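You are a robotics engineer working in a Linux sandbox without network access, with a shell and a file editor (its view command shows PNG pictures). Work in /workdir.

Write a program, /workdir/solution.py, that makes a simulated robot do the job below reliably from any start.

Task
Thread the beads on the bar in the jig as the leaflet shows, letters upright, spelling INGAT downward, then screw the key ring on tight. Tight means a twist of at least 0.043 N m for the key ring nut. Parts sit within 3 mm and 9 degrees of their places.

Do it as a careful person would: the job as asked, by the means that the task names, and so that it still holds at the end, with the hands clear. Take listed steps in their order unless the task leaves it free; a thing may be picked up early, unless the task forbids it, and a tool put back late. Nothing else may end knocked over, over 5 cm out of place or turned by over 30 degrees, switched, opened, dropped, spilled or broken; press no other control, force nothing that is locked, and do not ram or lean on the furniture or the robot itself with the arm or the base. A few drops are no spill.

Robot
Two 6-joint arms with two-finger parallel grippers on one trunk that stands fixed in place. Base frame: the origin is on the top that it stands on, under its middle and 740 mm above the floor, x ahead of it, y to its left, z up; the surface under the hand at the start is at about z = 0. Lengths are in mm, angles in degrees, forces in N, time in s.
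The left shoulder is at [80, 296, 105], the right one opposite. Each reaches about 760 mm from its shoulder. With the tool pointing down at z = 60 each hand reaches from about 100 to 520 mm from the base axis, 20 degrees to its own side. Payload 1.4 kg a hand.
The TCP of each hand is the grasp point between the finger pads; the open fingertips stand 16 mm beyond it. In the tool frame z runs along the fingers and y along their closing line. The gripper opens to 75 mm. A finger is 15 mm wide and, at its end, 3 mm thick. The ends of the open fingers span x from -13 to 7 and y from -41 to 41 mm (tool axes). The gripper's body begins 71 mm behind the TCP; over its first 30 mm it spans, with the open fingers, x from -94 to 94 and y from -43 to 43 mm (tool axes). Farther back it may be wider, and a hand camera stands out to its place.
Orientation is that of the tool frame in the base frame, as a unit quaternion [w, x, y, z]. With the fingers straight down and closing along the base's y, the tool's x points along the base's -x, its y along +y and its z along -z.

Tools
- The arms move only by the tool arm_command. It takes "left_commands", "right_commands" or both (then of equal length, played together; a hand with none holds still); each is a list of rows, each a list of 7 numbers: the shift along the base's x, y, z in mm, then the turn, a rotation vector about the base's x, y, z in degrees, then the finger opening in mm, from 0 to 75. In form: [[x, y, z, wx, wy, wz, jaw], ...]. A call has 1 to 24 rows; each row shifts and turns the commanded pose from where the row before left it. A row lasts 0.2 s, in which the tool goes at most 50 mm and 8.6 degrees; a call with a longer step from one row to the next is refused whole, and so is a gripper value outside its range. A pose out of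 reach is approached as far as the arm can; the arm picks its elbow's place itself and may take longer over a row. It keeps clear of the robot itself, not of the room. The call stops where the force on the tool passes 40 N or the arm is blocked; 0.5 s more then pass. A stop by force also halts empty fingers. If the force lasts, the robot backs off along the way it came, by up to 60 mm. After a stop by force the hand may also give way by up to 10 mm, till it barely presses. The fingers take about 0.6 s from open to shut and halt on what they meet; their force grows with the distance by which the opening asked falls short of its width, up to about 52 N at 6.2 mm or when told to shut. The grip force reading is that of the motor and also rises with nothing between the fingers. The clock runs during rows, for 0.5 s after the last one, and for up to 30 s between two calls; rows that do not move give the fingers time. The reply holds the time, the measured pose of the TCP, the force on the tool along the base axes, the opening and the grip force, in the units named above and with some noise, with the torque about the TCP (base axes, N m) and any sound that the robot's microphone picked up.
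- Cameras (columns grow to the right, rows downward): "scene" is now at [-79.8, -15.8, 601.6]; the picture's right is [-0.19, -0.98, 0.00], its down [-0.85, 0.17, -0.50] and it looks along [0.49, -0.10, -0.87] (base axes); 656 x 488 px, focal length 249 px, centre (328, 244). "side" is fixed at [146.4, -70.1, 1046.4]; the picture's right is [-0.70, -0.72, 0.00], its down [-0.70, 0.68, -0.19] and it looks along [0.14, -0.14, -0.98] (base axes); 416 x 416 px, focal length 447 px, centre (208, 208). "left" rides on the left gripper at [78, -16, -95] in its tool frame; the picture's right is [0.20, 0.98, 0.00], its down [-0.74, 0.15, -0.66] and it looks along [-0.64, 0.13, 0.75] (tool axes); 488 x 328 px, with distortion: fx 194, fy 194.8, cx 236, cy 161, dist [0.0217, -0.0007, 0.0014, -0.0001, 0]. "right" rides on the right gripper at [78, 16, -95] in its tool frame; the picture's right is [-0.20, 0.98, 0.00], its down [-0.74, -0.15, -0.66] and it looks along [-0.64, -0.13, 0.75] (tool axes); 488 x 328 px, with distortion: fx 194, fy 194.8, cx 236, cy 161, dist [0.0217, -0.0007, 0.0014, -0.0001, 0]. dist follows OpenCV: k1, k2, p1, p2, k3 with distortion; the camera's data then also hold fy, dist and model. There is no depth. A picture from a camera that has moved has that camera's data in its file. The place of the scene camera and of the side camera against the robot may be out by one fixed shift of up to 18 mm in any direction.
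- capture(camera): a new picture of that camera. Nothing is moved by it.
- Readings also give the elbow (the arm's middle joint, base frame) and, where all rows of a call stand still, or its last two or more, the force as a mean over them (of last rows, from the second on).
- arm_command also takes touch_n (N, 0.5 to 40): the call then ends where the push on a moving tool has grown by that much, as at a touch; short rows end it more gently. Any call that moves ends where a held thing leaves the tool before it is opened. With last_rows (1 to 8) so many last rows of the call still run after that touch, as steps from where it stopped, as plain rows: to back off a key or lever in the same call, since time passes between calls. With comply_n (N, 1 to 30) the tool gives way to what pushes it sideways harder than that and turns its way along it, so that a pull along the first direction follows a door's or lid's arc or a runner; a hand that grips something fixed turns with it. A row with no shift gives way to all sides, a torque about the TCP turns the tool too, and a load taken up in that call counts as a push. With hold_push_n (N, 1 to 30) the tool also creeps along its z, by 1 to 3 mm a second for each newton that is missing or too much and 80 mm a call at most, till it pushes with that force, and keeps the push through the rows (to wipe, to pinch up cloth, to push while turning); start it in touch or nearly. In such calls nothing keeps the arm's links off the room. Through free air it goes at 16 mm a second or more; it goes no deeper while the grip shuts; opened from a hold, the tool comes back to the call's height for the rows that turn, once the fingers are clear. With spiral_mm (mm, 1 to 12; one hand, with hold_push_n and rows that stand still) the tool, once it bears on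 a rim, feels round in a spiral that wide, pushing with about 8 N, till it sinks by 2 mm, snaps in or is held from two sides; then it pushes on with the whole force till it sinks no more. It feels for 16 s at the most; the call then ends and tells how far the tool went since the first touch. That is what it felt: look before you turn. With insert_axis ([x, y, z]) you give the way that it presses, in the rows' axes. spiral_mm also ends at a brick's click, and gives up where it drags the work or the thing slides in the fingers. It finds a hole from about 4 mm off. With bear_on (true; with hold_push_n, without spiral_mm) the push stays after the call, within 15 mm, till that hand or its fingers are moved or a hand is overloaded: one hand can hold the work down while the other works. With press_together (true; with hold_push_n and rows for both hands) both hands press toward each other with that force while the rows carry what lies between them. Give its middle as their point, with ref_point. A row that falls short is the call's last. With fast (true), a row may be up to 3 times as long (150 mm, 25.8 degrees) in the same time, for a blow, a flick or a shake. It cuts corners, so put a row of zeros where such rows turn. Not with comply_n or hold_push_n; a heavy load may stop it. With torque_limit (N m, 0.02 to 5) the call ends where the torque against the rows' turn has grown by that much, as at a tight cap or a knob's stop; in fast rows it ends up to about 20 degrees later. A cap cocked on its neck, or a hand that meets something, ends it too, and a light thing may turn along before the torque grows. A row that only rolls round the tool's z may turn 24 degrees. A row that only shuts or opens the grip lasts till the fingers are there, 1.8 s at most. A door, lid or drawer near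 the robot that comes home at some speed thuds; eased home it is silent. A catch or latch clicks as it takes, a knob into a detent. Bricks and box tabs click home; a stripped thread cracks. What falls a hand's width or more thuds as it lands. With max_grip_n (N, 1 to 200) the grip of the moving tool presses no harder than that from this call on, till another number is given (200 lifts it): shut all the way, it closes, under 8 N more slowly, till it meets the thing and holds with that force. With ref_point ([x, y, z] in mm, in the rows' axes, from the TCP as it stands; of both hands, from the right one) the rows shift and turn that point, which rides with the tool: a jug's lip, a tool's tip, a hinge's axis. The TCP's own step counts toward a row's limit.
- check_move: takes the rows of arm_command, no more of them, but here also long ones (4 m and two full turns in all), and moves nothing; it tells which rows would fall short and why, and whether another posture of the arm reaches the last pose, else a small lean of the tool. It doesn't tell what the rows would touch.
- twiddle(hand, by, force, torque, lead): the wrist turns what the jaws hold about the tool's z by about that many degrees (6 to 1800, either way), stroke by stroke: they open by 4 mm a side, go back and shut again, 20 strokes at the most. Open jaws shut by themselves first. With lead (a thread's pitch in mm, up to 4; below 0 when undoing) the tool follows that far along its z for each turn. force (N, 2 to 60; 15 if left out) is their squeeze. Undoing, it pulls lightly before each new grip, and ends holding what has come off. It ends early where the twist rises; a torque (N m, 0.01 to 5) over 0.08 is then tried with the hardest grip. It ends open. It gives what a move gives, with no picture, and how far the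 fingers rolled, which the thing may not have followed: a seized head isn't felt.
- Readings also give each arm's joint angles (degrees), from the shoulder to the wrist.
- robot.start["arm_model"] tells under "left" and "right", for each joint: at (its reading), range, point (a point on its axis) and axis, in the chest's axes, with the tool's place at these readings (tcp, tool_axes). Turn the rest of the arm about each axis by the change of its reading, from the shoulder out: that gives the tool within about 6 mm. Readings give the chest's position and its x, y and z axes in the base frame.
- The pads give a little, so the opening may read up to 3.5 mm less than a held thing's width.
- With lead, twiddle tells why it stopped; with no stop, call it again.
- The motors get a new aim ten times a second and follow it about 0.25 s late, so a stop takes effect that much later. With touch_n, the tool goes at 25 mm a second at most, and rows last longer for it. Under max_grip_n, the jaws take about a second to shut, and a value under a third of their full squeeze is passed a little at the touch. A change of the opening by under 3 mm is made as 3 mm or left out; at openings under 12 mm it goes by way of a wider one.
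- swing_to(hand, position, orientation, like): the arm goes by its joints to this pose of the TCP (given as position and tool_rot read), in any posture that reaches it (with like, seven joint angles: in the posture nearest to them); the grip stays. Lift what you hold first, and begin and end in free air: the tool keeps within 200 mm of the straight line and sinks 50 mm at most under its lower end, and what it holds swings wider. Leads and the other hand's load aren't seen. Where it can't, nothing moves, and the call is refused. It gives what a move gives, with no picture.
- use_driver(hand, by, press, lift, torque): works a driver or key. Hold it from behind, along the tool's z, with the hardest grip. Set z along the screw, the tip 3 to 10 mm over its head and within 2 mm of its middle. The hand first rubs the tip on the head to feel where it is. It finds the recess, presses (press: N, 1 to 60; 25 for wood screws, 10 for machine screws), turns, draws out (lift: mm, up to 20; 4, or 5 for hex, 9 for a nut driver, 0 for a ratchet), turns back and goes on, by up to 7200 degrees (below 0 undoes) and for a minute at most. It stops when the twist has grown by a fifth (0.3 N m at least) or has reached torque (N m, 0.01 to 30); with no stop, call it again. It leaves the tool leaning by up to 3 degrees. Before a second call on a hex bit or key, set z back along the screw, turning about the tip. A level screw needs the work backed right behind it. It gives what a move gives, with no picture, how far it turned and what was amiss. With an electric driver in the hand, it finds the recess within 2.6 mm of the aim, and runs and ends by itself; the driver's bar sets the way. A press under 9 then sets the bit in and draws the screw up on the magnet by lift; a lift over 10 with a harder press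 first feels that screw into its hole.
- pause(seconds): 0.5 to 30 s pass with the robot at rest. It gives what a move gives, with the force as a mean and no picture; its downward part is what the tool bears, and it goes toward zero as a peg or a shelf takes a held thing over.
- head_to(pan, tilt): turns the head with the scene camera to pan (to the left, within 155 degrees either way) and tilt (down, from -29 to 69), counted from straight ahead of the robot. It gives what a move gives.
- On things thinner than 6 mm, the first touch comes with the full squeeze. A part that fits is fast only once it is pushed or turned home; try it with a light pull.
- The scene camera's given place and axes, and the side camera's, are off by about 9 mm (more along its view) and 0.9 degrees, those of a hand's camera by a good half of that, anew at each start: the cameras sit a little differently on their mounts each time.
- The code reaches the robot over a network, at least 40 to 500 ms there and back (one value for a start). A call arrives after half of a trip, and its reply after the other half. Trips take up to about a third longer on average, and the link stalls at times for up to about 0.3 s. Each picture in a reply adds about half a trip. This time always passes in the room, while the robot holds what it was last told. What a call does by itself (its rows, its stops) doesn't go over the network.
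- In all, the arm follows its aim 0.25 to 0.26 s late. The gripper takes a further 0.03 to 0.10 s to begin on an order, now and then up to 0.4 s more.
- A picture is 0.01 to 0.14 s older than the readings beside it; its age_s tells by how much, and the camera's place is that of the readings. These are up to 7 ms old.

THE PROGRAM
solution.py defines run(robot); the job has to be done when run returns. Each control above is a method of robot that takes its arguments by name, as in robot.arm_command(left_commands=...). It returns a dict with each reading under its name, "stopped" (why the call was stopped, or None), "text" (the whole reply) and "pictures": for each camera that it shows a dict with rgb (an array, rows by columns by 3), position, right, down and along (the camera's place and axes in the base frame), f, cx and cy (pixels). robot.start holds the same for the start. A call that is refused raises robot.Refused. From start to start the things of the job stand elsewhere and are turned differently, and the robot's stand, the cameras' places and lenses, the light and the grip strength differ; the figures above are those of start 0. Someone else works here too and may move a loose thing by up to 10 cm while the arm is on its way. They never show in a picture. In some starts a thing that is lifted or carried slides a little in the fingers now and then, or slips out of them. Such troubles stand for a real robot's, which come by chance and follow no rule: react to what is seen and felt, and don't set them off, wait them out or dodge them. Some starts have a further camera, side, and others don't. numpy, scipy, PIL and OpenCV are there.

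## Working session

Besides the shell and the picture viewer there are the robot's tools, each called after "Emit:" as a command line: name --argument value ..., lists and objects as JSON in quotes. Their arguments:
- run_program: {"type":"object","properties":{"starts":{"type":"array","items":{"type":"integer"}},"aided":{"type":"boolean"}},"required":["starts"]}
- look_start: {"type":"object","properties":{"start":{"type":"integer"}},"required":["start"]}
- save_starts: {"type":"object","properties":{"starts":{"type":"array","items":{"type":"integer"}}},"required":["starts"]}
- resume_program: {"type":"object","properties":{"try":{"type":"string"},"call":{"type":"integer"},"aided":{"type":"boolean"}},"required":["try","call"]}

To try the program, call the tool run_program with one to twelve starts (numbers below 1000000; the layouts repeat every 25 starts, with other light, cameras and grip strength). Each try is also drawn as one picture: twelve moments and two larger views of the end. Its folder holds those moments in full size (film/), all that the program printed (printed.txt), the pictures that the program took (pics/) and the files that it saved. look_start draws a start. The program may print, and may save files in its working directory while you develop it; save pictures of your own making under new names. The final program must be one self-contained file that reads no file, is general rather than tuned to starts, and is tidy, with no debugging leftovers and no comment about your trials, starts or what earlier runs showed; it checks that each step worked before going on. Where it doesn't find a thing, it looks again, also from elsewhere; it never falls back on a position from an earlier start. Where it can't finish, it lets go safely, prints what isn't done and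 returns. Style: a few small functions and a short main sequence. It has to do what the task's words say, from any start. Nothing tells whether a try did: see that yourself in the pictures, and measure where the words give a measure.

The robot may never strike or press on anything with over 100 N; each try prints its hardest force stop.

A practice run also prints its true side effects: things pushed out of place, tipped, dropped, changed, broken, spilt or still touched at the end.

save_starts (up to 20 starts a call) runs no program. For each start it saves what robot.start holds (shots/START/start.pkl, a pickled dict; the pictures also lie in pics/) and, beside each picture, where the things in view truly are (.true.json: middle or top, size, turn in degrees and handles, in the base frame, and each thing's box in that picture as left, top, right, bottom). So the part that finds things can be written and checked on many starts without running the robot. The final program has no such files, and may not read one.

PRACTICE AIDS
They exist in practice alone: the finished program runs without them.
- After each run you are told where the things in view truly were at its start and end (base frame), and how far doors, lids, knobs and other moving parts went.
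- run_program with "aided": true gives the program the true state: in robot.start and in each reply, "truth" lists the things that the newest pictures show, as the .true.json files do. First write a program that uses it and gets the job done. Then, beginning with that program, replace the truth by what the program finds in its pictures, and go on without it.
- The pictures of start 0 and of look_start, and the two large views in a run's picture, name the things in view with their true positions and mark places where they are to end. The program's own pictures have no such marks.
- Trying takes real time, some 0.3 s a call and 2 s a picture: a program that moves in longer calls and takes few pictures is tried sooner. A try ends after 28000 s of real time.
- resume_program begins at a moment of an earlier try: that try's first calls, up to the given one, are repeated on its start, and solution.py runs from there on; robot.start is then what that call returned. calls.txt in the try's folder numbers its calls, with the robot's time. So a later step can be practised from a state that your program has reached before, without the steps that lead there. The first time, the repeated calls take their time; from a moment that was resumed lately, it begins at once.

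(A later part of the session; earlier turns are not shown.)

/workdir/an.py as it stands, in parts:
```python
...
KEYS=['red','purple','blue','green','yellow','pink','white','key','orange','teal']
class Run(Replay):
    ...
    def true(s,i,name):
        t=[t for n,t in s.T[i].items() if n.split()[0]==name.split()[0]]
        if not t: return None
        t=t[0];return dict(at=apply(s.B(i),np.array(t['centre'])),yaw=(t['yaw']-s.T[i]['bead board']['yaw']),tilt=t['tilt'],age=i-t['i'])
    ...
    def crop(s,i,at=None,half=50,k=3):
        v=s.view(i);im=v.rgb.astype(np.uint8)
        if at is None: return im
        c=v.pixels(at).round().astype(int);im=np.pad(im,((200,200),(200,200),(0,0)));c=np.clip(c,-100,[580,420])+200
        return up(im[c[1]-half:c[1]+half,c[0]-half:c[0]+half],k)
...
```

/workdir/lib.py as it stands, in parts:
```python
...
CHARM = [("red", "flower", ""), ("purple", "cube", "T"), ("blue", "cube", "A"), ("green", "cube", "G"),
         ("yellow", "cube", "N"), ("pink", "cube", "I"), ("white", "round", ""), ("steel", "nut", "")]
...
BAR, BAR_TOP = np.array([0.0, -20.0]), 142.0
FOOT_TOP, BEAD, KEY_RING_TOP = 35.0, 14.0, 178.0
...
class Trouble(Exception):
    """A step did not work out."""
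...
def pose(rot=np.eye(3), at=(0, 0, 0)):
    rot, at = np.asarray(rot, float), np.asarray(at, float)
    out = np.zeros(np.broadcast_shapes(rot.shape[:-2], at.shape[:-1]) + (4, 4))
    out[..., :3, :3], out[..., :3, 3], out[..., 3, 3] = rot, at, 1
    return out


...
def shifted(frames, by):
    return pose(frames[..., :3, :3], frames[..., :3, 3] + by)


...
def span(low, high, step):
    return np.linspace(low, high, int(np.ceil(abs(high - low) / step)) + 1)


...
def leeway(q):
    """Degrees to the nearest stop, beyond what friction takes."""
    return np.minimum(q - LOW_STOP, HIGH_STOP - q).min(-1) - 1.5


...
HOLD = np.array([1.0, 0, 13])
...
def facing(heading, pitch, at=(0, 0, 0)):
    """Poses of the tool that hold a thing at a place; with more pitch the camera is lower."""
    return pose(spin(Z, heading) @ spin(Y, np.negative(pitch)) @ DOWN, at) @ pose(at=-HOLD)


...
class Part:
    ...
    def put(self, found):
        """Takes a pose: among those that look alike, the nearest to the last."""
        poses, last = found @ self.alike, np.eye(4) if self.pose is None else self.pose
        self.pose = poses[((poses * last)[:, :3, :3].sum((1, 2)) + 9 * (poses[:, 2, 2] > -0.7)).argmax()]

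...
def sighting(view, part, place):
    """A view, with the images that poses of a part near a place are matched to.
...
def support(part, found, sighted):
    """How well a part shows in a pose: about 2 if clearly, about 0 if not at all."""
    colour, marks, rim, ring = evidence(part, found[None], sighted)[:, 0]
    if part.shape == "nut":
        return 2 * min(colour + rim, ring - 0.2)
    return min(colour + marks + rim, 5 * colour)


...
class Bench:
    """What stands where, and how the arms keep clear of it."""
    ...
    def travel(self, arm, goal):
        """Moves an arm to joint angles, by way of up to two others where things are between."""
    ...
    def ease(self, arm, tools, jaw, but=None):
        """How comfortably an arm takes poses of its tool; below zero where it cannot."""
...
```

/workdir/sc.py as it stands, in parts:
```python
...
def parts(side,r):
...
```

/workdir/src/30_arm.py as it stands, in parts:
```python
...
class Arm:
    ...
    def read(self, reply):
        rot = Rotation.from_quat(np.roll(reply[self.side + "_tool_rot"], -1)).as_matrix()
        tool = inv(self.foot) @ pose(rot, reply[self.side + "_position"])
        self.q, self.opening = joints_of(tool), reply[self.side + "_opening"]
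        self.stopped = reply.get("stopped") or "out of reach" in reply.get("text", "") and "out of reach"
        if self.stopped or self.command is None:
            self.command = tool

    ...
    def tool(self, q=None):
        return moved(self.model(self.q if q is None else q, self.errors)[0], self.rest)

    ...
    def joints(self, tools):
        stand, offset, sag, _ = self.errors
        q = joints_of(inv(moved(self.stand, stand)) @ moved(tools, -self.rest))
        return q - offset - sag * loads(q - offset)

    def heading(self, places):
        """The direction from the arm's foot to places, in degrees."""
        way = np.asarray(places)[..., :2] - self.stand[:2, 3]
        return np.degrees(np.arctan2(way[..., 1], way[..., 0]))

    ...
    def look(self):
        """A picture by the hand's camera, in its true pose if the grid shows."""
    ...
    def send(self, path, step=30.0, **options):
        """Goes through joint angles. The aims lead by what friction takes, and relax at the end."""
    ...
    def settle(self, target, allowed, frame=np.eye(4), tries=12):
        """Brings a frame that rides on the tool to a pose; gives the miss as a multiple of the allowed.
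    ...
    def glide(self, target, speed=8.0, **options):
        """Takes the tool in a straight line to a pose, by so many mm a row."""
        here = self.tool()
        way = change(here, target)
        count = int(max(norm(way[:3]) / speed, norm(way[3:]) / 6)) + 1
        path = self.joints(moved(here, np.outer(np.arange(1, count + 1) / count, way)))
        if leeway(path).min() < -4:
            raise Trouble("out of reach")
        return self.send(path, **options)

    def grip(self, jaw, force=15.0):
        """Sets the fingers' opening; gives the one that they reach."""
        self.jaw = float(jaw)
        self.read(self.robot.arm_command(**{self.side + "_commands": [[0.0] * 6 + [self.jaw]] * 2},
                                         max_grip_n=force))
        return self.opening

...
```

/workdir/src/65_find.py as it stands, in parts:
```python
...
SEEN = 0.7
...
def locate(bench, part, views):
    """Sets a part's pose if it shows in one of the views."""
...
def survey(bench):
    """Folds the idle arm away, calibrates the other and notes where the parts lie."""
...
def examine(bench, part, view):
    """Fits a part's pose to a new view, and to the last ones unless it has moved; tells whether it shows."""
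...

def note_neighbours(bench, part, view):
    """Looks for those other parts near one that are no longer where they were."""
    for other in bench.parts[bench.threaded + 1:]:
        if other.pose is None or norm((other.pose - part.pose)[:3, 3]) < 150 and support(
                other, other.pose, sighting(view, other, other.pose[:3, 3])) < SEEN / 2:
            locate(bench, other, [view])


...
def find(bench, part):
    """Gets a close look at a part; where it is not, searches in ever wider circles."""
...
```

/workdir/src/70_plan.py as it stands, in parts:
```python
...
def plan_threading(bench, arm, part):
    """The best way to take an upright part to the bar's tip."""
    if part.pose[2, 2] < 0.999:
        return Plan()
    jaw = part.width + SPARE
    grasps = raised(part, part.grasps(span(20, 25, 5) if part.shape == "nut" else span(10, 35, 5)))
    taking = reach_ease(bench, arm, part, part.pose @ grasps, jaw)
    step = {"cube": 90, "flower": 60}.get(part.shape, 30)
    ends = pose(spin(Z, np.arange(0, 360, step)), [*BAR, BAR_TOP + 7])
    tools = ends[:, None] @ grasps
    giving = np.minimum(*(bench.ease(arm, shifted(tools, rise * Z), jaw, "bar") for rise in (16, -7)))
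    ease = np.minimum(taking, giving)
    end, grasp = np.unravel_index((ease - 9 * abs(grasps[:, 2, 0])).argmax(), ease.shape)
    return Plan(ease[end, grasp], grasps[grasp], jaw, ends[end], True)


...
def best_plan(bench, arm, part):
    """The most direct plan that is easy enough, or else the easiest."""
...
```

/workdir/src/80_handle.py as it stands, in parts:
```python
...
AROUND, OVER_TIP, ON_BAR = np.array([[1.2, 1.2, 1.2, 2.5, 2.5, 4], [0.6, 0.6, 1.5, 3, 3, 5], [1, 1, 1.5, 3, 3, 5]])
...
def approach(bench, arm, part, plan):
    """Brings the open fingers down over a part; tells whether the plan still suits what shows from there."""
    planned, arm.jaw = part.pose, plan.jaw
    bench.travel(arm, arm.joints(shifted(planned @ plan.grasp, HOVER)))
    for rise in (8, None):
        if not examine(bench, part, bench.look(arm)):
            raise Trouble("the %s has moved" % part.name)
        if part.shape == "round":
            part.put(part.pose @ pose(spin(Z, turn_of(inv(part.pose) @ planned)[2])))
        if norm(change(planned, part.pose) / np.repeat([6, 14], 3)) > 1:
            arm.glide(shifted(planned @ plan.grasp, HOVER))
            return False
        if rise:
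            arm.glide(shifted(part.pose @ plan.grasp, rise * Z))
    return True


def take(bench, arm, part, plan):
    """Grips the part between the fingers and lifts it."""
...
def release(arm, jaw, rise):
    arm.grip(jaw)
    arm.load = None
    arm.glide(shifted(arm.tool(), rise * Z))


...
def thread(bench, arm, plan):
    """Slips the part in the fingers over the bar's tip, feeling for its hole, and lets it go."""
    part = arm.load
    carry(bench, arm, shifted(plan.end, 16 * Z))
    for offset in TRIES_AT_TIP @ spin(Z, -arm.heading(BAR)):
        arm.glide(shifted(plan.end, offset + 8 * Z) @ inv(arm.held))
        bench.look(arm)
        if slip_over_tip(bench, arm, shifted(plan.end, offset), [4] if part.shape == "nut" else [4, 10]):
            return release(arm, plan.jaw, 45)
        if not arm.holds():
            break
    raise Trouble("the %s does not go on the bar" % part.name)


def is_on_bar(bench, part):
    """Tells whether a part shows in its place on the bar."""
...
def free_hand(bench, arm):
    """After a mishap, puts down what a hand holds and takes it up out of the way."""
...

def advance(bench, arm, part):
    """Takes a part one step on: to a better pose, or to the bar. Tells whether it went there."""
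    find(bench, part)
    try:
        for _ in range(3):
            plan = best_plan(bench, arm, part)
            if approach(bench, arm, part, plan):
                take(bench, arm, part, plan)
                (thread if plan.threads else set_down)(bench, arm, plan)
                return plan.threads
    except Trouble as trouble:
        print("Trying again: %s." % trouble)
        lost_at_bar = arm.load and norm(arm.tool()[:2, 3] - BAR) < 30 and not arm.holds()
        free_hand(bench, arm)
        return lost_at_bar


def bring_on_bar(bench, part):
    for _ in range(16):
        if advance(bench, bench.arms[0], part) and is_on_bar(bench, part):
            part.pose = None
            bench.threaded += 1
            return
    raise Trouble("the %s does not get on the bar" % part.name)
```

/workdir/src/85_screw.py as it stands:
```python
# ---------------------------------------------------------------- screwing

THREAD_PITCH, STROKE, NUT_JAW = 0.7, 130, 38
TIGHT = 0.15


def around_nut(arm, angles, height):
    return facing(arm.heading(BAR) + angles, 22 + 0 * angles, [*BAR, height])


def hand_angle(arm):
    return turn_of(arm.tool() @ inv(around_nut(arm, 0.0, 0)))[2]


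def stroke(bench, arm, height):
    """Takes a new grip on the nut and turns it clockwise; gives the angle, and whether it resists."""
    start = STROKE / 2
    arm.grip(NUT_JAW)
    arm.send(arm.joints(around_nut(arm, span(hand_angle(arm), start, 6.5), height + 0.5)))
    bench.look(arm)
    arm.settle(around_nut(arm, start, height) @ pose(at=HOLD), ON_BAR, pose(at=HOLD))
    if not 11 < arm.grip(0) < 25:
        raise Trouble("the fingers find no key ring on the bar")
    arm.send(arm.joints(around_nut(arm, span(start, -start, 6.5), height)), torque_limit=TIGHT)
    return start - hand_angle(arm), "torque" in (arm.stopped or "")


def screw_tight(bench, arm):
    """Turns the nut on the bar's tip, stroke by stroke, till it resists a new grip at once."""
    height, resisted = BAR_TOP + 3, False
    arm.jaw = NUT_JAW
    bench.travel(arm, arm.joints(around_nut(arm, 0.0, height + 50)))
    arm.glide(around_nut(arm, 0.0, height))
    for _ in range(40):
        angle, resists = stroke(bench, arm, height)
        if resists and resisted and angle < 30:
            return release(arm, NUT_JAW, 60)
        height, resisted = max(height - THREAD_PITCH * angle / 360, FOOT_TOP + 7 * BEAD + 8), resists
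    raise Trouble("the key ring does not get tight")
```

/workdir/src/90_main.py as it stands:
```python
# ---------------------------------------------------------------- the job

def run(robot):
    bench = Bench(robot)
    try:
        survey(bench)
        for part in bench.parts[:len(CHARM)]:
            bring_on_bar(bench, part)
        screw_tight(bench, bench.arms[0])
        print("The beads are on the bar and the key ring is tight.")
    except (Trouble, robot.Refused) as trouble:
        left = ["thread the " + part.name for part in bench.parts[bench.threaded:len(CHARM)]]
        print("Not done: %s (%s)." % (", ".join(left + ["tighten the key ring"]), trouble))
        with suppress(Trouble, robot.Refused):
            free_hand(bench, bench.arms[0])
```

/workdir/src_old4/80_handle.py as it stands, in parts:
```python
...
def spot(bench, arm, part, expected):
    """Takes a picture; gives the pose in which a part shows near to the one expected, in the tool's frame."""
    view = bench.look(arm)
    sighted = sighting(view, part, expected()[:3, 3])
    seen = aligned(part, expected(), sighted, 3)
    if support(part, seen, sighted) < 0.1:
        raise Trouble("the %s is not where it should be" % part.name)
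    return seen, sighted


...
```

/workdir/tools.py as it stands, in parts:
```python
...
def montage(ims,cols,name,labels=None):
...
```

View /workdir/tmp/m.png

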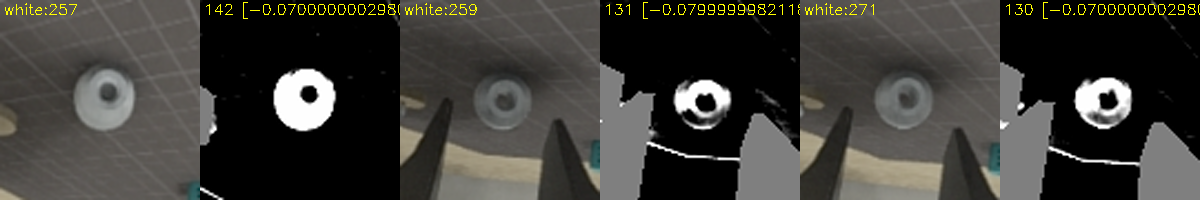

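```bash
cd /workdir && python3 - <<'E'
def sub(f,a,b):
    s=open(f).read();assert a in s,(f,a);open(f,'w').write(s.replace(a,b))
sub('src/65_find.py','''def note_neighbours(bench, part, view):
    """Looks for those other parts near one that are no longer where they were."""
    for other in bench.parts[bench.threaded + 1:]:
        if other.pose is None or norm((other.pose - part.pose)[:3, 3]) < 150 and support(
                other, other.pose, sighting(view, other, other.pose[:3, 3])) < SEEN / 2:
            locate(bench, other, [view])
''','''def is_gone(part, view):
    return part.pose is None or support(part, part.pose, sighting(view, part, part.pose[:3, 3])) < -1


def note_others(bench, view):
    """Looks for those other parts that are no longer where they were."""
    for other in bench.parts[bench.threaded + 1:]:
        if is_gone(other, view):
            locate(bench, other, [view])
''')
sub('src/65_find.py','note_neighbours(bench, part, view)','note_others(bench, view)')
sub('src/80_handle.py','''        if not examine(bench, part, bench.look(arm)):
''','''        view = bench.look(arm)
        if not examine(bench, part, view) and is_gone(part, view):
''')
sub('src/80_handle.py','''            return release(arm, plan.jaw, 45)
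''','''            part.put(arm.tool() @ arm.held)
            return release(arm, plan.jaw, 38)
''')
sub('src/70_plan.py','''    giving = np.minimum(*(bench.ease(arm, shifted(tools, rise * Z), jaw, "bar") for rise in (16, -7)))
''','''    giving = np.minimum(*(bench.ease(arm, shifted(tools, rise * Z), jaw, "bar") for rise in (22, -7)))
''')
s=open('src/80_handle.py').read()
s=s[:s.index('def advance(')]+'''def advance(bench, arm, part):
    """Takes a part one step on: to a better pose, or to the bar. Tells whether it may be on the bar."""
    find(bench, part)
    to_bar = False
    try:
        for _ in range(3):
            plan = best_plan(bench, arm, part)
            if approach(bench, arm, part, plan):
                take(bench, arm, part, plan)
                to_bar = plan.threads
                (thread if to_bar else set_down)(bench, arm, plan)
                break
    except Trouble as trouble:
        print("Trying again: %s." % trouble)
        free_hand(bench, arm)
    return to_bar


def bring_on_bar(bench, part):
    """Gets a part on the bar; gives its pose there."""
    for _ in range(16):
        if advance(bench, bench.arms[0], part) and is_on_bar(bench, part):
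            placed, part.pose = part.pose, None
            bench.threaded += 1
            return placed
    raise Trouble("the %s does not get on the bar" % part.name)
'''
open('src/80_handle.py','w').write(s)
sub('src/30_arm.py','''        if leeway(path).min() < -4:
            raise Trouble("out of reach")
''','''        if leeway(path).min() < -12:
            raise Trouble("out of the %s arm's reach" % self.side)
''')
open('src/85_screw.py','w').write('''

# ---------------------------------------------------------------- screwing

THREAD_PITCH, NUT_JAW, TIGHT = 0.7, 38, 0.15


def around_nut(arm, angles, height):
    return facing(arm.heading(BAR) + angles, 6 + 0 * angles, [*BAR, height])


def angle_of(arm, frame):
    """How far the tool or the nut is turned at the bar, from the arm's own direction."""
    return (np.degrees(np.arctan2(-frame[0, 1], frame[1, 1])) - arm.heading(BAR) + 180) % 360 - 180


def stroke(bench, arm, start, height):
    """Grips the nut anew and turns it clockwise as far as the wrist goes; tells whether it resists."""
    arm.grip(NUT_JAW)
    arm.send(arm.joints(around_nut(arm, span(angle_of(arm, arm.tool()), start, 6.5), height + 0.5)))
    bench.look(arm)
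    arm.settle(around_nut(arm, start, height) @ pose(at=HOLD), ON_BAR, pose(at=HOLD), tries=6)
    if not 11 < arm.grip(0) < 25:
        raise Trouble("the fingers find no key ring on the bar")
    arm.send(arm.joints(around_nut(arm, span(start, -90, 6.5), height)), torque_limit=TIGHT)
    return "torque" in (arm.stopped or "")


def screw_tight(bench, arm, placed):
    """Turns the nut on the bar's tip till it resists twice running. Its ring stays between the fingers."""
    ring, height, resisted = angle_of(arm, placed), BAR_TOP + 3, False
    arm.jaw = NUT_JAW
    bench.travel(arm, arm.joints(around_nut(arm, 0.0, height + 40)))
    arm.glide(around_nut(arm, 0.0, height))
    for _ in range(30):
        start = min((ring + 65) % 180 - 65, 90)
        resists = stroke(bench, arm, start, height)
        end = angle_of(arm, arm.tool())
        if resists and resisted and start - end < 70:
            return release(arm, NUT_JAW, 45)
        height = max(height - THREAD_PITCH * (start - end) / 360, FOOT_TOP + 7 * BEAD + 8)
        ring, resisted = end + 15 * resists, resists or resisted and start - end < 70
    raise Trouble("the key ring does not get tight")
''')
open('src/90_main.py','w').write('''

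# ---------------------------------------------------------------- the job

def run(robot):
    bench = Bench(robot)
    try:
        survey(bench)
        for part in bench.parts[:len(CHARM)]:
            placed = bring_on_bar(bench, part)
        screw_tight(bench, bench.arms[0], placed)
        print("The beads are on the bar and the key ring is tight.")
    except (Trouble, robot.Refused) as trouble:
        left = ["thread the " + part.name for part in bench.parts[bench.threaded:len(CHARM)]]
        print("Not done: %s (%s)." % (", ".join(left + ["tighten the key ring"]), trouble))
        with suppress(Trouble, robot.Refused):
            free_hand(bench, bench.arms[0])
''')
E
./mk.sh full; cat > rep.py <<'E'
from an import *
import glob
for d in sorted(glob.glob('runs/%s*'%sys.argv[1])):
    R=Run(d[5:]);n=len(R.log)-1;o=[]
    for k,z,m in zip(KEYS,(42,56,70,84,98,112,126,154),(60,90,90,90,90,90,1,1)):
        t=R.true(n,k);ok=t and norm(t['at']-[*BAR,z])<3
        o.append(f"{(t['yaw']+m/2)%m-m/2:.0f}"+(f"/t{t['tilt']}" if t['tilt']>3 else '') if ok else f"{k}:{t and t['at']}")
    st=[n for n in R.calls if n[2]=='stroke']
    print(d[5:],n,'yaws',' '.join(o),'| strokes',''.join('x' if s[7] else 'T' if s[6] else '.' for s in st),'| takes',sum(n[2]=='take' for n in R.calls),'tips',''.join('01'[bool(n[6])] for n in R.calls if n[2]=='slip_over_tip'))
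    for c in R.calls:
        if c[7] and c[2] in('approach','take','thread','set_down','find','best_plan','is_on_bar','stroke'): print('   ',c[3],c[0],c[2],c[7][9:-2])
        if c[2]=='is_on_bar' and c[6] is False: print('   ',c[0],'not on bar',R.true(c[0],c[4][1]['name'])['at'])
E
```

```text
(no output)
```

Emit:
run_program --starts '[104,105,100]' --aided true

```text
start 104: the program ran to its end; ended at 1191 s after 461 calls; force stops 0; side effects: none; picture: runs/029_start104/film.png
truly, at the start (base frame, mm): red flower bead middle [267.0, 20.0, 15.0], turned 36.0 degrees; purple letter bead middle [430.0, 30.0, 15.0], turned 105.0 degrees; blue letter bead middle [100.0, 34.0, 7.0], turned 178.0 degrees; green letter bead middle [274.0, 188.0, 15.0], turned -100.0 degrees; yellow letter bead middle [206.0, 30.0, 15.0], turned 56.0 degrees; pink letter bead middle [491.0, 161.0, 15.0], turned -3.0 degrees; white round bead middle [307.0, -10.0, 15.0], turned 114.0 degrees; key ring nut middle [215.0, 125.0, 15.0], turned 164.0 degrees; orange letter bead middle [407.0, 88.0, 15.0], turned -138.0 degrees; charm bar middle [290.0, 71.0, 76.0], turned -135.0 degrees; bead board middle [304.0, 57.0, 15.0], turned -135.0 degrees; teal letter bead middle [223.0, -88.0, 15.0], turned -145.0 degrees; bead charm leaflet middle [538.0, -94.0, 133.0], turned -140.0 degrees
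truly, at the end (base frame, mm): red flower bead middle [289.0, 70.0, 42.0], turned 106.0 degrees; purple letter bead middle [290.0, 71.0, 56.0], turned 132.0 degrees; blue letter bead middle [290.0, 71.0, 70.0], turned 132.0 degrees; green letter bead middle [290.0, 71.0, 84.0], turned -138.0 degrees; yellow letter bead middle [290.0, 71.0, 98.0], turned 42.0 degrees; pink letter bead middle [290.0, 71.0, 112.0], turned -47.0 degrees; white round bead middle [290.0, 71.0, 126.0], turned 109.0 degrees; key ring nut middle [290.0, 70.0, 154.0], turned -47.0 degrees; charm bar middle [290.0, 70.0, 76.0], turned -137.0 degrees; bead board middle [304.0, 56.0, 15.0], turned -135.0 degrees; orange letter bead middle [407.0, 88.0, 15.0], turned -138.0 degrees; teal letter bead middle [223.0, -89.0, 15.0], turned -145.0 degrees; bead charm leaflet middle [538.0, -94.0, 133.0], turned -140.0 degrees
The beads are on the bar and the key ring is tight.
calls 462 cpu 122

start 105: the program ran to its end; ended at 1113 s after 480 calls; force stops 0; side effects: none; picture: runs/029_start105/film.png
truly, at the start (base frame, mm): red flower bead middle [491.0, -293.0, 15.0], turned 129.0 degrees; purple letter bead middle [474.0, -112.0, 15.0], turned -35.0 degrees; blue letter bead middle [690.0, -291.0, 9.0], turned -135.0 degrees; green letter bead middle [408.0, -101.0, 15.0], turned 29.0 degrees; yellow letter bead middle [337.0, -10.0, 15.0], turned 98.0 degrees; pink letter bead middle [194.0, -93.0, 15.0], turned -166.0 degrees; white round bead middle [220.0, -21.0, 15.0], turned 141.0 degrees; key ring nut middle [397.0, -278.0, 15.0], turned -170.0 degrees; charm bar middle [389.0, -170.0, 76.0], turned -45.0 degrees; bead board middle [403.0, -156.0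, 15.0], turned -45.0 degrees; teal letter bead middle [548.0, -237.0, 15.0], turned -55.0 degrees; orange letter bead middle [371.0, -53.0, 15.0], turned -48.0 degrees; bead charm leaflet middle [605.0, 1.0, 133.0], turned -51.0 degrees
truly, at the end (base frame, mm): red flower bead middle [389.0, -169.0, 42.0], turned 130.0 degrees; purple letter bead middle [389.0, -170.0, 56.0], turned 43.0 degrees; blue letter bead middle [389.0, -170.0, 70.0], turned 138.0 degrees; green letter bead middle [388.0, -169.0, 84.0], turned 46.0 degrees; yellow letter bead middle [388.0, -169.0, 98.0], turned 134.0 degrees; pink letter bead middle [389.0, -170.0, 112.0], turned -134.0 degrees; white round bead middle [388.0, -169.0, 126.0], turned 141.0 degrees; key ring nut middle [389.0, -169.0, 157.0], turned -166.0 degrees; charm bar middle [389.0, -169.0, 76.0], turned -45.0 degrees; bead board middle [403.0, -156.0, 15.0], turned -45.0 degrees; orange letter bead middle [371.0, -53.0, 15.0], turned -48.0 degrees; teal letter bead middle [548.0, -237.0, 15.0], turned -55.0 degrees; bead charm leaflet middle [605.0, 1.0, 133.0], turned -51.0 degrees
Trying again: out of the right arm's reach.
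Trying again: the blue bead has moved.
Trying again: the key ring does not go on the bar.
Not done: tighten the key ring (out of the right arm's reach).
calls 481 cpu 180

start 100: the program ran to its end; ended at 498 s after 187 calls; force stops 0; side effects: none; picture: runs/029_start100/film.png
truly, at the start (base frame, mm): red flower bead middle [401.0, -309.0, 15.0], turned -172.0 degrees; purple letter bead middle [253.0, -38.0, 15.0], turned 131.0 degrees; blue letter bead middle [463.0, -197.0, 15.0], turned 58.0 degrees; green letter bead middle [202.0, -274.0, 7.0], turned 47.0 degrees; yellow letter bead middle [513.0, -246.0, 15.0], turned 58.0 degrees; pink letter bead middle [358.0, -171.0, 15.0], turned 133.0 degrees; white round bead middle [72.0, -70.0, 8.0], turned -133.0 degrees; key ring nut middle [459.0, -478.0, 15.0], turned 126.0 degrees; charm bar middle [318.0, -240.0, 76.0], turned -45.0 degrees; teal letter bead middle [477.0, -308.0, 15.0], turned -55.0 degrees; bead board middle [332.0, -226.0, 15.0], turned -45.0 degrees; orange letter bead middle [301.0, -124.0, 15.0], turned -48.0 degrees; bead charm leaflet middle [556.0, -69.0, 133.0], turned -42.0 degrees
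truly, at the end (base frame, mm): red flower bead middle [318.0, -240.0, 42.0], turned -150.0 degrees; purple letter bead middle [318.0, -240.0, 56.0], turned 141.0 degrees; blue letter bead middle [319.0, -240.0, 70.0], turned 133.0 degrees; green letter bead middle [135.0, -329.0, 7.0], turned 47.0 degrees; yellow letter bead middle [513.0, -246.0, 15.0], turned 58.0 degrees; pink letter bead middle [358.0, -171.0, 15.0], turned 133.0 degrees; white round bead middle [72.0, -70.0, 8.0], turned -133.0 degrees; key ring nut middle [458.0, -476.0, 15.0], turned 126.0 degrees; teal letter bead middle [477.0, -308.0, 15.0], turned -55.0 degrees; charm bar middle [318.0, -240.0, 76.0], turned -45.0 degrees; bead board middle [332.0, -226.0, 15.0], turned -45.0 degrees; bead charm leaflet middle [556.0, -69.0, 133.0], turned -42.0 degrees; orange letter bead middle [301.0, -124.0, 15.0], turned -48.0 degrees
Not done: thread the green bead, thread the yellow bead, thread the pink bead, thread the white bead, thread the key ring, tighten the key ring (the green bead is not to be found).
calls 188 cpu 52
```

```bash
cd /workdir && export OMP_NUM_THREADS=1 OPENBLAS_NUM_THREADS=1; python3 rep.py 029; python3 an.py 029_start100 95 135 recognise,examine,inspect,locate | cut -c1-110 | head -40
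```

```text
029_start100 187 yaws 15 6 -2 green:[ -66.5 -212.1    7. ] yellow:[142.1 113.8  15. ] pink:[-20.5  57.3  15. ] white:[-294.2  -73.5    8. ] key:[265.9 -87.7  15. ] | strokes  | takes 3 tips 1011
    112 185 find the green bead is not to be found
029_start104 461 yaws 1 -3 -3 -3 -3 -2 0 0 | strokes ............TT | takes 10 tips 111111011
029_start105 480 yaws -5 -2 3 1 -1 1 0 key:[ -0.7 -19.1 157. ] | strokes  | takes 13 tips 1101101101000001
    86 88 approach out of the right arm's reach
    99 101 approach the blue bead has moved
    380 424 thread the key ring does not go on the bar
    439 not on bar [-202.2  -36.8   27. ]
114-114F recognise green bead -5.7 [ -65.8 -123.9    7. ] e[ 0.7 88.2  0. ] tilt 90/0 dyaw 3 
114-114F examine green bead False [ -59.  -125.4    7. ] e[ 7.5 86.7  0. ] tilt 0/0 dyaw -1 
114-114F recognise green bead 2.7 [ -67.3 -211.7    7. ] e[-0.8  0.4 -0. ] tilt 0/0 dyaw -0 
114-114F locate green bead True [ -67.3 -211.7    7. ] e[-0.8  0.4 -0. ] tilt 0/0 dyaw -0 
112-116 inspect green bead None [ -67.3 -211.7    7. ] e[-0.8  0.4 -0. ] tilt 0/0 dyaw -0 Trouble('the right a
119-119F recognise green bead 2.2 [ -67.2 -211.9    7. ] e[-0.7  0.3 -0. ] tilt 0/0 dyaw -1 
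119-119F locate green bead True [ -67.2 -211.9    7. ] e[-0.7  0.3 -0. ] tilt 0/0 dyaw -1 
119-120 inspect green bead None [ -67.2 -211.9    7. ] e[-0.7  0.3 -0. ] tilt 0/0 dyaw -1 Trouble('the right a
122-122F recognise green bead 2.3 [ -67.1 -211.7    7. ] e[-0.6  0.4  0. ] tilt 0/0 dyaw 1 
122-122F locate green bead True [ -67.1 -211.7    7. ] e[-0.6  0.4  0. ] tilt 0/0 dyaw 1 
122-123 inspect green bead None [ -67.1 -211.7    7. ] e[-0.6  0.4  0. ] tilt 0/0 dyaw 1 Trouble('the right ar
125-125F locate green bead False  none 
127-127F recognise green bead 2.2 [ -67.7 -211.3    7. ] e[-1.3  0.9  0. ] tilt 0/0 dyaw -3 
127-127F locate green bead True [ -67.7 -211.3    7. ] e[-1.3  0.9  0. ] tilt 0/0 dyaw -3 
127-128 inspect green bead None [ -67.7 -211.3    7. ] e[-1.3  0.9  0. ] tilt 0/0 dyaw -3 Trouble('the right a
130-130F recognise green bead 1.7 [ -66.8 -211.4    7. ] e[-0.3  0.7  0. ] tilt 0/0 dyaw -1 
130-130F locate green bead True [ -66.8 -211.4    7. ] e[-0.3  0.7  0. ] tilt 0/0 dyaw -1 
130-131 inspect green bead None [ -66.8 -211.4    7. ] e[-0.3  0.7  0. ] tilt 0/0 dyaw -1 Trouble('the right a
134-134F locate green bead False  none 
```

View /workdir/runs/029_start104/film.png

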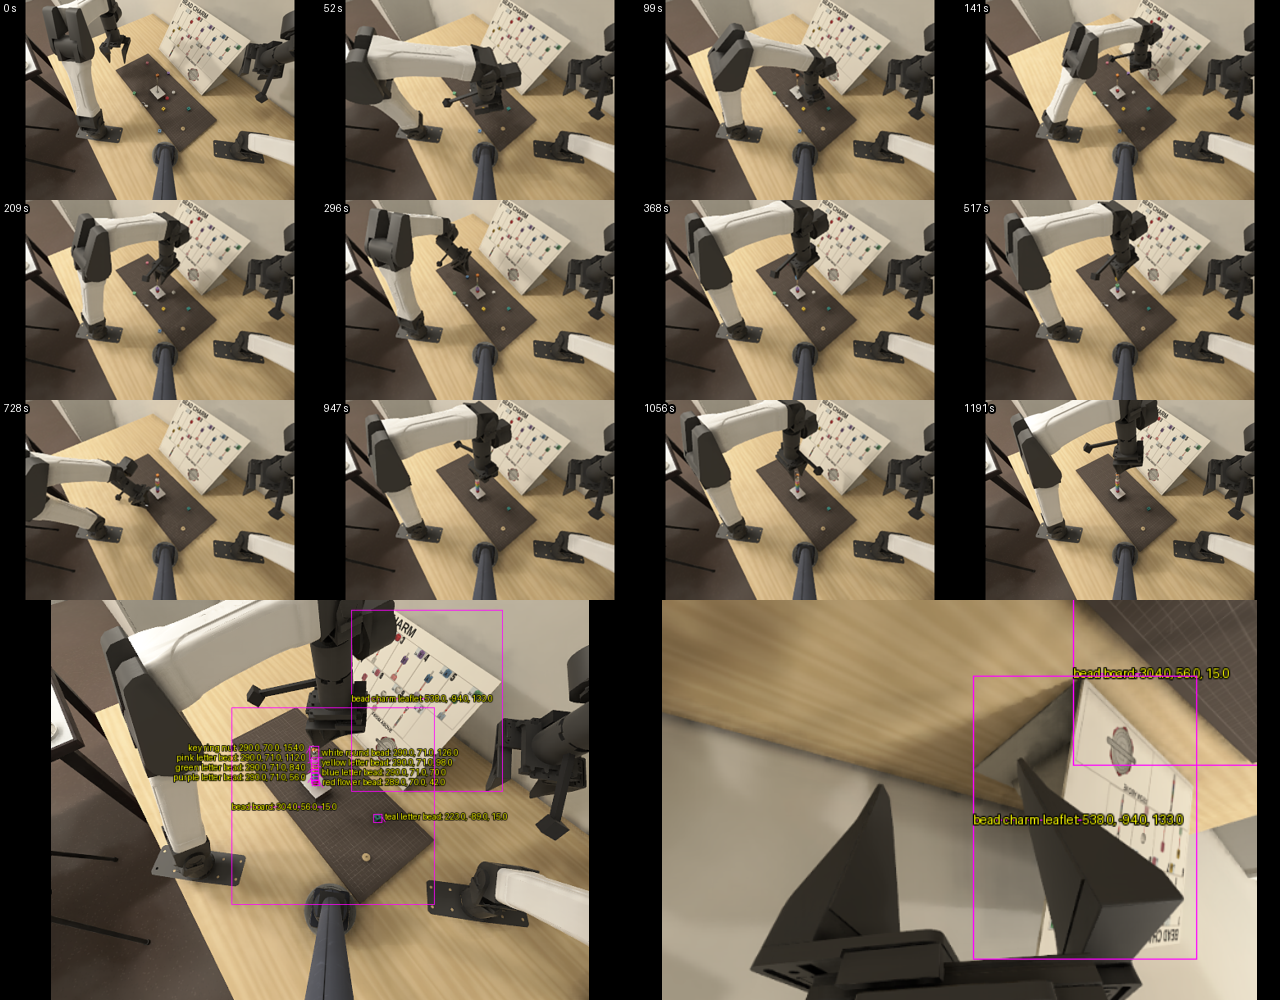

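```bash
cd /workdir && export OMP_NUM_THREADS=1 OPENBLAS_NUM_THREADS=1; python3 an.py 029_start105 0 500 take,carry,slip_over_tip | cut -c1-135; python3 an.py 029_start105 75 104 examine,best_plan,approach,locate | cut -c1-135
```

```text
28-32 take None jaw 16.0 held [ 0.8 -0.  13. ] e[-0.9  0.3  0.3] tilt 0/0 dyaw -2 true [157.  -16.8  52. ] 
32-34F carry None jaw 16.0 held [ 0.8 -0.  13. ] e[-0.4 -0.6 -0.2] tilt 1/1 dyaw -3 true [  0.7   0.9 167. ] 
36-41 slip_over_tip True jaw 16.0 held [ 0.8 -0.  13. ] e[-1.6 -0.8  0.5] tilt 1/1 dyaw -2 true [  1.4   1.6 139. ] 
54-59 take None jaw 13.7 held [ 1.  -0.  12.8] e[-0.1 -0.4 -0.1] tilt 1/1 dyaw -0 true [18.4 99.2 49. ] 
59-62F carry None jaw 13.7 held [ 1.  -0.  12.8] e[-0.7 -0.1  0.3] tilt 0/0 dyaw -0 true [  2.1  -0.5 166. ] 
64-68 slip_over_tip True jaw 13.7 held [ 1.  -0.  12.8] e[-0.3 -0.1 -0.6] tilt 1/1 dyaw -0 true [  0.    0.2 140. ] 
112-116 take None jaw 14.0 held [ 1.2 -0.  14. ] e[-2.7 -5.8 -0.1] tilt 0/90 dyaw 40 true [301.2 131.7  45. ] 
116-119F carry None jaw 14.0 held [ 1.2 -0.  14. ] e[ 3.1 -4.2 -0.1] tilt 0/90 dyaw 17 true [-164.8   23.5   55. ] 
133-138 take None jaw 13.7 held [ 0.9  0.  12.8] e[ 0.   0.1 -0.1] tilt 90/90 dyaw 18 true [-162.6   24.2   56. ] 
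138-140F carry None jaw 13.7 held [ 0.9  0.  12.8] e[-0.6  0.  -0.4] tilt 90/90 dyaw 39 true [-79.9 -62.7  56. ] 
154-159 take None jaw 13.6 held [ 1.6 -0.  13.3] e[-0.6  0.3  0.1] tilt 90/90 dyaw 28 true [-79.2 -66.3  53. ] 
159-162F carry None jaw 13.6 held [ 1.6 -0.  13.3] e[-0.2 -1.   0.2] tilt 6/6 dyaw -0 true [-240.4   56.8   55. ] 
176-180 take None jaw 13.9 held [ 0.5  0.  13.6] e[-0.8 -0.1 -0.3] tilt 0/0 dyaw 1 true [-237.6   51.1   55. ] 
180-182F carry None jaw 13.9 held [ 0.5  0.  13.6] e[-0.4 -1.   0. ] tilt 1/1 dyaw 1 true [  0.7  -0.5 167. ] 
184-191 slip_over_tip False jaw 13.7 held [ 0.5  0.  13.6] e[ 0.2 -0.2 -0.4] tilt 1/1 dyaw -0 true [  0.   -1.2 142. ] 
193-199 slip_over_tip True jaw 13.7 held [ 0.5  0.  13.6] e[ 0.3 -1.3 -0.2] tilt 1/2 dyaw 1 true [  0.7   2.3 139. ] 
211-217 take None jaw 13.9 held [ 1.8  0.  13.5] e[ 0.2  0.1 -0.2] tilt 0/0 dyaw 0 true [-35.4  62.4  57. ] 
217-219F carry None jaw 13.9 held [ 1.8  0.  13.5] e[-0.1 -0.5  0.3] tilt 0/0 dyaw -0 true [  0.    0.2 166. ] 
221-228 slip_over_tip True jaw 13.9 held [ 1.8  0.  13.5] e[-1.5 -0.2  0.2] tilt 1/1 dyaw -0 true [  1.4   0.2 139. ] 
240-246 take None jaw 13.9 held [ 1.9  0.  13.2] e[-0.5 -0.3  0.5] tilt 1/1 dyaw -1 true [-149.9   76.6   52. ] 
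246-248F carry None jaw 13.9 held [ 1.9  0.  13.2] e[-0.4 -0.3 -0.3] tilt 0/0 dyaw 0 true [ -1.4   0.2 166. ] 
250-254 slip_over_tip False jaw 13.9 held [ 1.9  0.  13.2] e[ 0.  -0.1  0.3] tilt 0/0 dyaw -0 true [  0.    0.2 147. ] 
256-263 slip_over_tip True jaw 13.9 held [ 1.9  0.  13.2] e[-0.7 -1.2  0.2] tilt 1/2 dyaw 0 true [  0.7   2.3 139. ] 
275-280 take None jaw 13.9 held [ 0.6 -0.  12.4] e[ 0.7  0.  -0.4] tilt 0/0 dyaw -0 true [-192.3  -84.7   56. ] 
280-283F carry None jaw 13.9 held [ 0.6 -0.  12.4] e[-0.2 -0.8  0.3] tilt 0/1 dyaw -0 true [ -0.7   0.9 168. ] 
285-298 slip_over_tip True jaw 13.9 held [ 0.6 -0.  12.4] e[-0.8  0.  -0.2] tilt 1/1 dyaw -0 true [  0.7   0.9 141. ] 
310-314 take None jaw 15.8 held [ 1.   0.  13.1] e[ 0.2  0.3 -0.3] tilt 1/0 dyaw -7 true [-224.9  -13.9   54. ] 
314-316F carry None jaw 15.8 held [ 1.   0.  13.1] e[-0.  -0.6 -0.5] tilt 0/1 dyaw -7 true [ -1.4   0.2 163. ] 
318-324 slip_over_tip False jaw 15.8 held [ 1.   0.  13.1] e[-1.2 -0.5 -0.3] tilt 0/0 dyaw -7 true [  1.4   0.2 148. ] 
326-331 slip_over_tip True jaw 15.8 held [ 1.   0.  13.1] e[-0.7  0.3  0.1] tilt 1/1 dyaw -8 true [  2.1   2.3 140. ] 
346-353 take None jaw 12.7 held [ 4.1 -0.1 12.4] e[ 0.3 -0.4 -0.4] tilt 90/88 dyaw -1 true [135.1 -21.7  54. ] 
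353-356F carry None jaw 12.6 held [ 4.1 -0.1 12.4] e[ 0.7  0.2 -0.8] tilt 14/15 dyaw 6 true [-105.4  -64.1   70. ] 
375-380 take None jaw 13.4 held [ 4.1 -0.   8. ] e[-0.7 -0.1 -0.5] tilt 1/0 dyaw 3 true [-102.5  -67.    67. ] 
380-382F carry None jaw 13.4 held [ 4.1 -0.   8. ] e[-3.5 -4.8  3.3] tilt 3/1 dyaw 1 true [  3.5  -0.5 175. ] 
384-388 slip_over_tip False jaw 13.4 held [ 4.1 -0.   8. ] e[-3.  -8.1  4. ] tilt 1/16 dyaw 1 true [  3.5   8.  158. ] 
390-397 slip_over_tip False jaw 13.4 held [ 4.1 -0.   8. ] e[-4.7 -7.3  3.5] tilt 0/19 dyaw 3 true [  4.9   8.  158. ] 
399-407 slip_over_tip False jaw 13.4 held [ 4.1 -0.   8. ] e[-4.2 -7.9  2.9] tilt 0/19 dyaw 3 true [  4.9   8.  158. ] 
409-417 slip_over_tip False jaw 13.4 held [ 4.1 -0.   8. ] e[-4.1 -7.1  2.9] tilt 1/18 dyaw 2 true [  2.8   7.3 158. ] 
419-424 slip_over_tip False jaw 13.4 held [ 4.1 -0.   8. ] e[-5.3 -7.7  2.6] tilt 1/18 dyaw 3 true [  5.7   5.9 159. ] 
425-428F carry None jaw 13.4 held [ 4.1 -0.   8. ] e[-6.1 -5.6  2.9] tilt 1/18 dyaw 3 true [-198.7  -16.1   60. ] 
451-456 take None jaw 13.4 held [ 0.  -0.  12.4] e[ 0.7  0.8 -0.4] tilt 1/0 dyaw 0 true [-202.9  -18.9   68. ] 
456-458F carry None jaw 13.4 held [ 0.  -0.  12.4] e[-0.2  0.1  0.2] tilt 0/1 dyaw 1 true [  1.4   0.2 177. ] 
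460-474 slip_over_tip True jaw 13.4 held [ 0.  -0.  12.4] e[0.3 0.5 0.1] tilt 1/0 dyaw 1 true [ -0.7  -0.5 157. ] 
75-75F examine blue bead True [304.8 109.5   7. ] e[ 6.4  2.  -2. ] tilt 90/90 dyaw -23 
77-77F examine blue bead True [302.4 117.3   7. ] e[ 4.   9.9 -2. ] tilt 180/90 dyaw 2 
79-79F examine blue bead True [302.8 114.2   7. ] e[ 4.4  6.7 -2. ] tilt 90/90 dyaw -30 
81-81F examine blue bead True [302.7 110.4   7. ] e[ 4.3  2.9 -2. ] tilt 90/90 dyaw -35 
83-83F examine blue bead True [298.6 107.5   7. ] e[ 0.2  0.  -2. ] tilt 0/90 dyaw -5 
83-83F best_plan ease 8.0 threads False jaw 27.20552705476619 
85-85F examine blue bead True [303.3 114.5   7. ] e[ 4.9  7.  -2. ] tilt 90/90 dyaw -33 
83-86 approach blue bead False [303.3 114.5   7. ] e[ 4.9  7.  -2. ] tilt 90/90 dyaw -33 
86-86 best_plan ease 5.2 threads False jaw 24.617570061968145 
88-88F examine blue bead True [305.2 110.2   7. ] e[ 6.8  2.7 -2. ] tilt 90/90 dyaw -18 
86-88F approach blue bead None [305.2 110.2   7. ] e[ 6.8  2.7 -2. ] tilt 90/90 dyaw -18 Trouble("out of the right arm's reach")
91-91F examine blue bead True [307.9 112.5   7. ] e[ 9.5  5.  -2. ] tilt 90/90 dyaw -37 
93-93F examine blue bead True [303.3 119.2   7. ] e[ 4.9 11.7 -2. ] tilt 180/90 dyaw -16 
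95-95F examine blue bead True [304.  116.6   7. ] e[ 5.6  9.1 -2. ] tilt 90/90 dyaw -31 
97-97F examine blue bead True [305.3 112.4   7. ] e[ 6.9  4.9 -2. ] tilt 90/90 dyaw -40 
99-99F examine blue bead True [301.5 120.6   7. ] e[ 3.1 13.1 -2. ] tilt 180/90 dyaw -15 
99-99F best_plan ease 5.2 threads False jaw 23.868863706083886 
101-101u examine blue bead False [301.5 120.6   7. ] e[ 3.1 13.1 -2. ] tilt 180/90 dyaw -15 
99-101u approach blue bead None [301.5 120.6   7. ] e[ 3.1 13.1 -2. ] tilt 180/90 dyaw -15 Trouble('the blue bead has moved')
104-104F examine blue bead True [301.7 110.8   7. ] e[ 3.3  3.3 -2. ] tilt 90/90 dyaw 7 
```

```bash
cd /workdir && export OMP_NUM_THREADS=1 OPENBLAS_NUM_THREADS=1; python3 - <<'E'
from an import *
R=Run('029_start105')
a=[];lab=[]
for i in (75,77,83,85,101,110):
    if i in R.looks: a.append(R.crop(i,R.true(i,'blue')['at'],60,2));lab.append(str(i))
for i in (372,374,379,382,384,390):
    j=max(k for k in R.looks if k<=i);a.append(R.crop(j,R.true(j,'key')['at'],40,3));lab.append(str(j))
montage(a,6,'m',lab)
for i in range(370,386):
    r=R.log[i][2];t=R.true(i,'key');print(i,R.log[i][0],t['at'],t['tilt'],t['yaw'],r.get('right_position'),r.get('right_opening'),r.get('right_ft_force'),r.get('stopped'))
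print([t for n,t in R.T[75].items() if 'blue' in n])
E
```

```text
370 arm_command [-101.8  -86.3   27. ] 0 -101.0 [265.2, -139.8, 70.6] 26.6 [0.9, 0.0, -0.4] None
371 capture [-101.8  -86.3   27. ] 0 -101.0 None None None None
372 arm_command [-101.8  -86.3   27. ] 0 -101.0 [268.4, -145.4, 68.1] 26.6 [0.2, -0.2, 0.2] None
373 capture [-101.8  -86.3   27. ] 0 -101.0 None None None None
374 arm_command [-101.8  -86.3   27. ] 0 -101.0 [268.5, -145.5, 36.8] 26.6 [1.7, -0.4, 0.0] None
375 capture [-101.8  -86.3   27. ] 0 -101.0 None None None None
376 arm_command [-101.8  -86.3   27. ] 0 -101.0 [267.9, -144.9, 28.5] 26.6 [-0.6, -0.6, -0.1] None
377 arm_command [-101.8  -86.3   27. ] 0 -101.0 [267.7, -145.2, 27.8] 26.6 [0.3, -0.4, -0.6] None
378 arm_command [-101.8  -86.3   27. ] 0 -101.0 [267.8, -145.4, 27.7] 13.4 [-0.7, -0.1, 0.2] None
379 capture [-101.8  -86.3   27. ] 0 -101.0 None None None None
380 arm_command [-102.5  -87.    67. ] 0 -101.0 [267.5, -145.6, 66.8] 13.4 [0.1, -0.5, 0.0] None
381 arm_command [  3.5 -20.5 175. ] 1 -123.0 [389.1, -172.5, 174.3] 13.4 [-1.0, -0.3, -0.4] None
382 capture [  3.5 -20.5 175. ] 1 -123.0 None None None None
383 arm_command [  3.5 -16.3 166. ] 2 -121.0 [392.3, -170.3, 166.1] 13.4 [0.4, 0.5, 0.2] None
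384 capture [  3.5 -16.3 166. ] 2 -121.0 None None None None
385 arm_command [  3.5 -14.8 160. ] 4 -121.0 [393.2, -169.7, 160.2] 13.4 [-1.0, 0.1, 1.4] None
[{'name': 'blue letter bead', 'centre': [690.0, -291.0, 9.0], 'size': [14.0, 14.0, 14.0], 'yaw': -135.0, 'tilt': 90, 'foot_top_z': [-1.0, 19.0], 'i': 75}]
```

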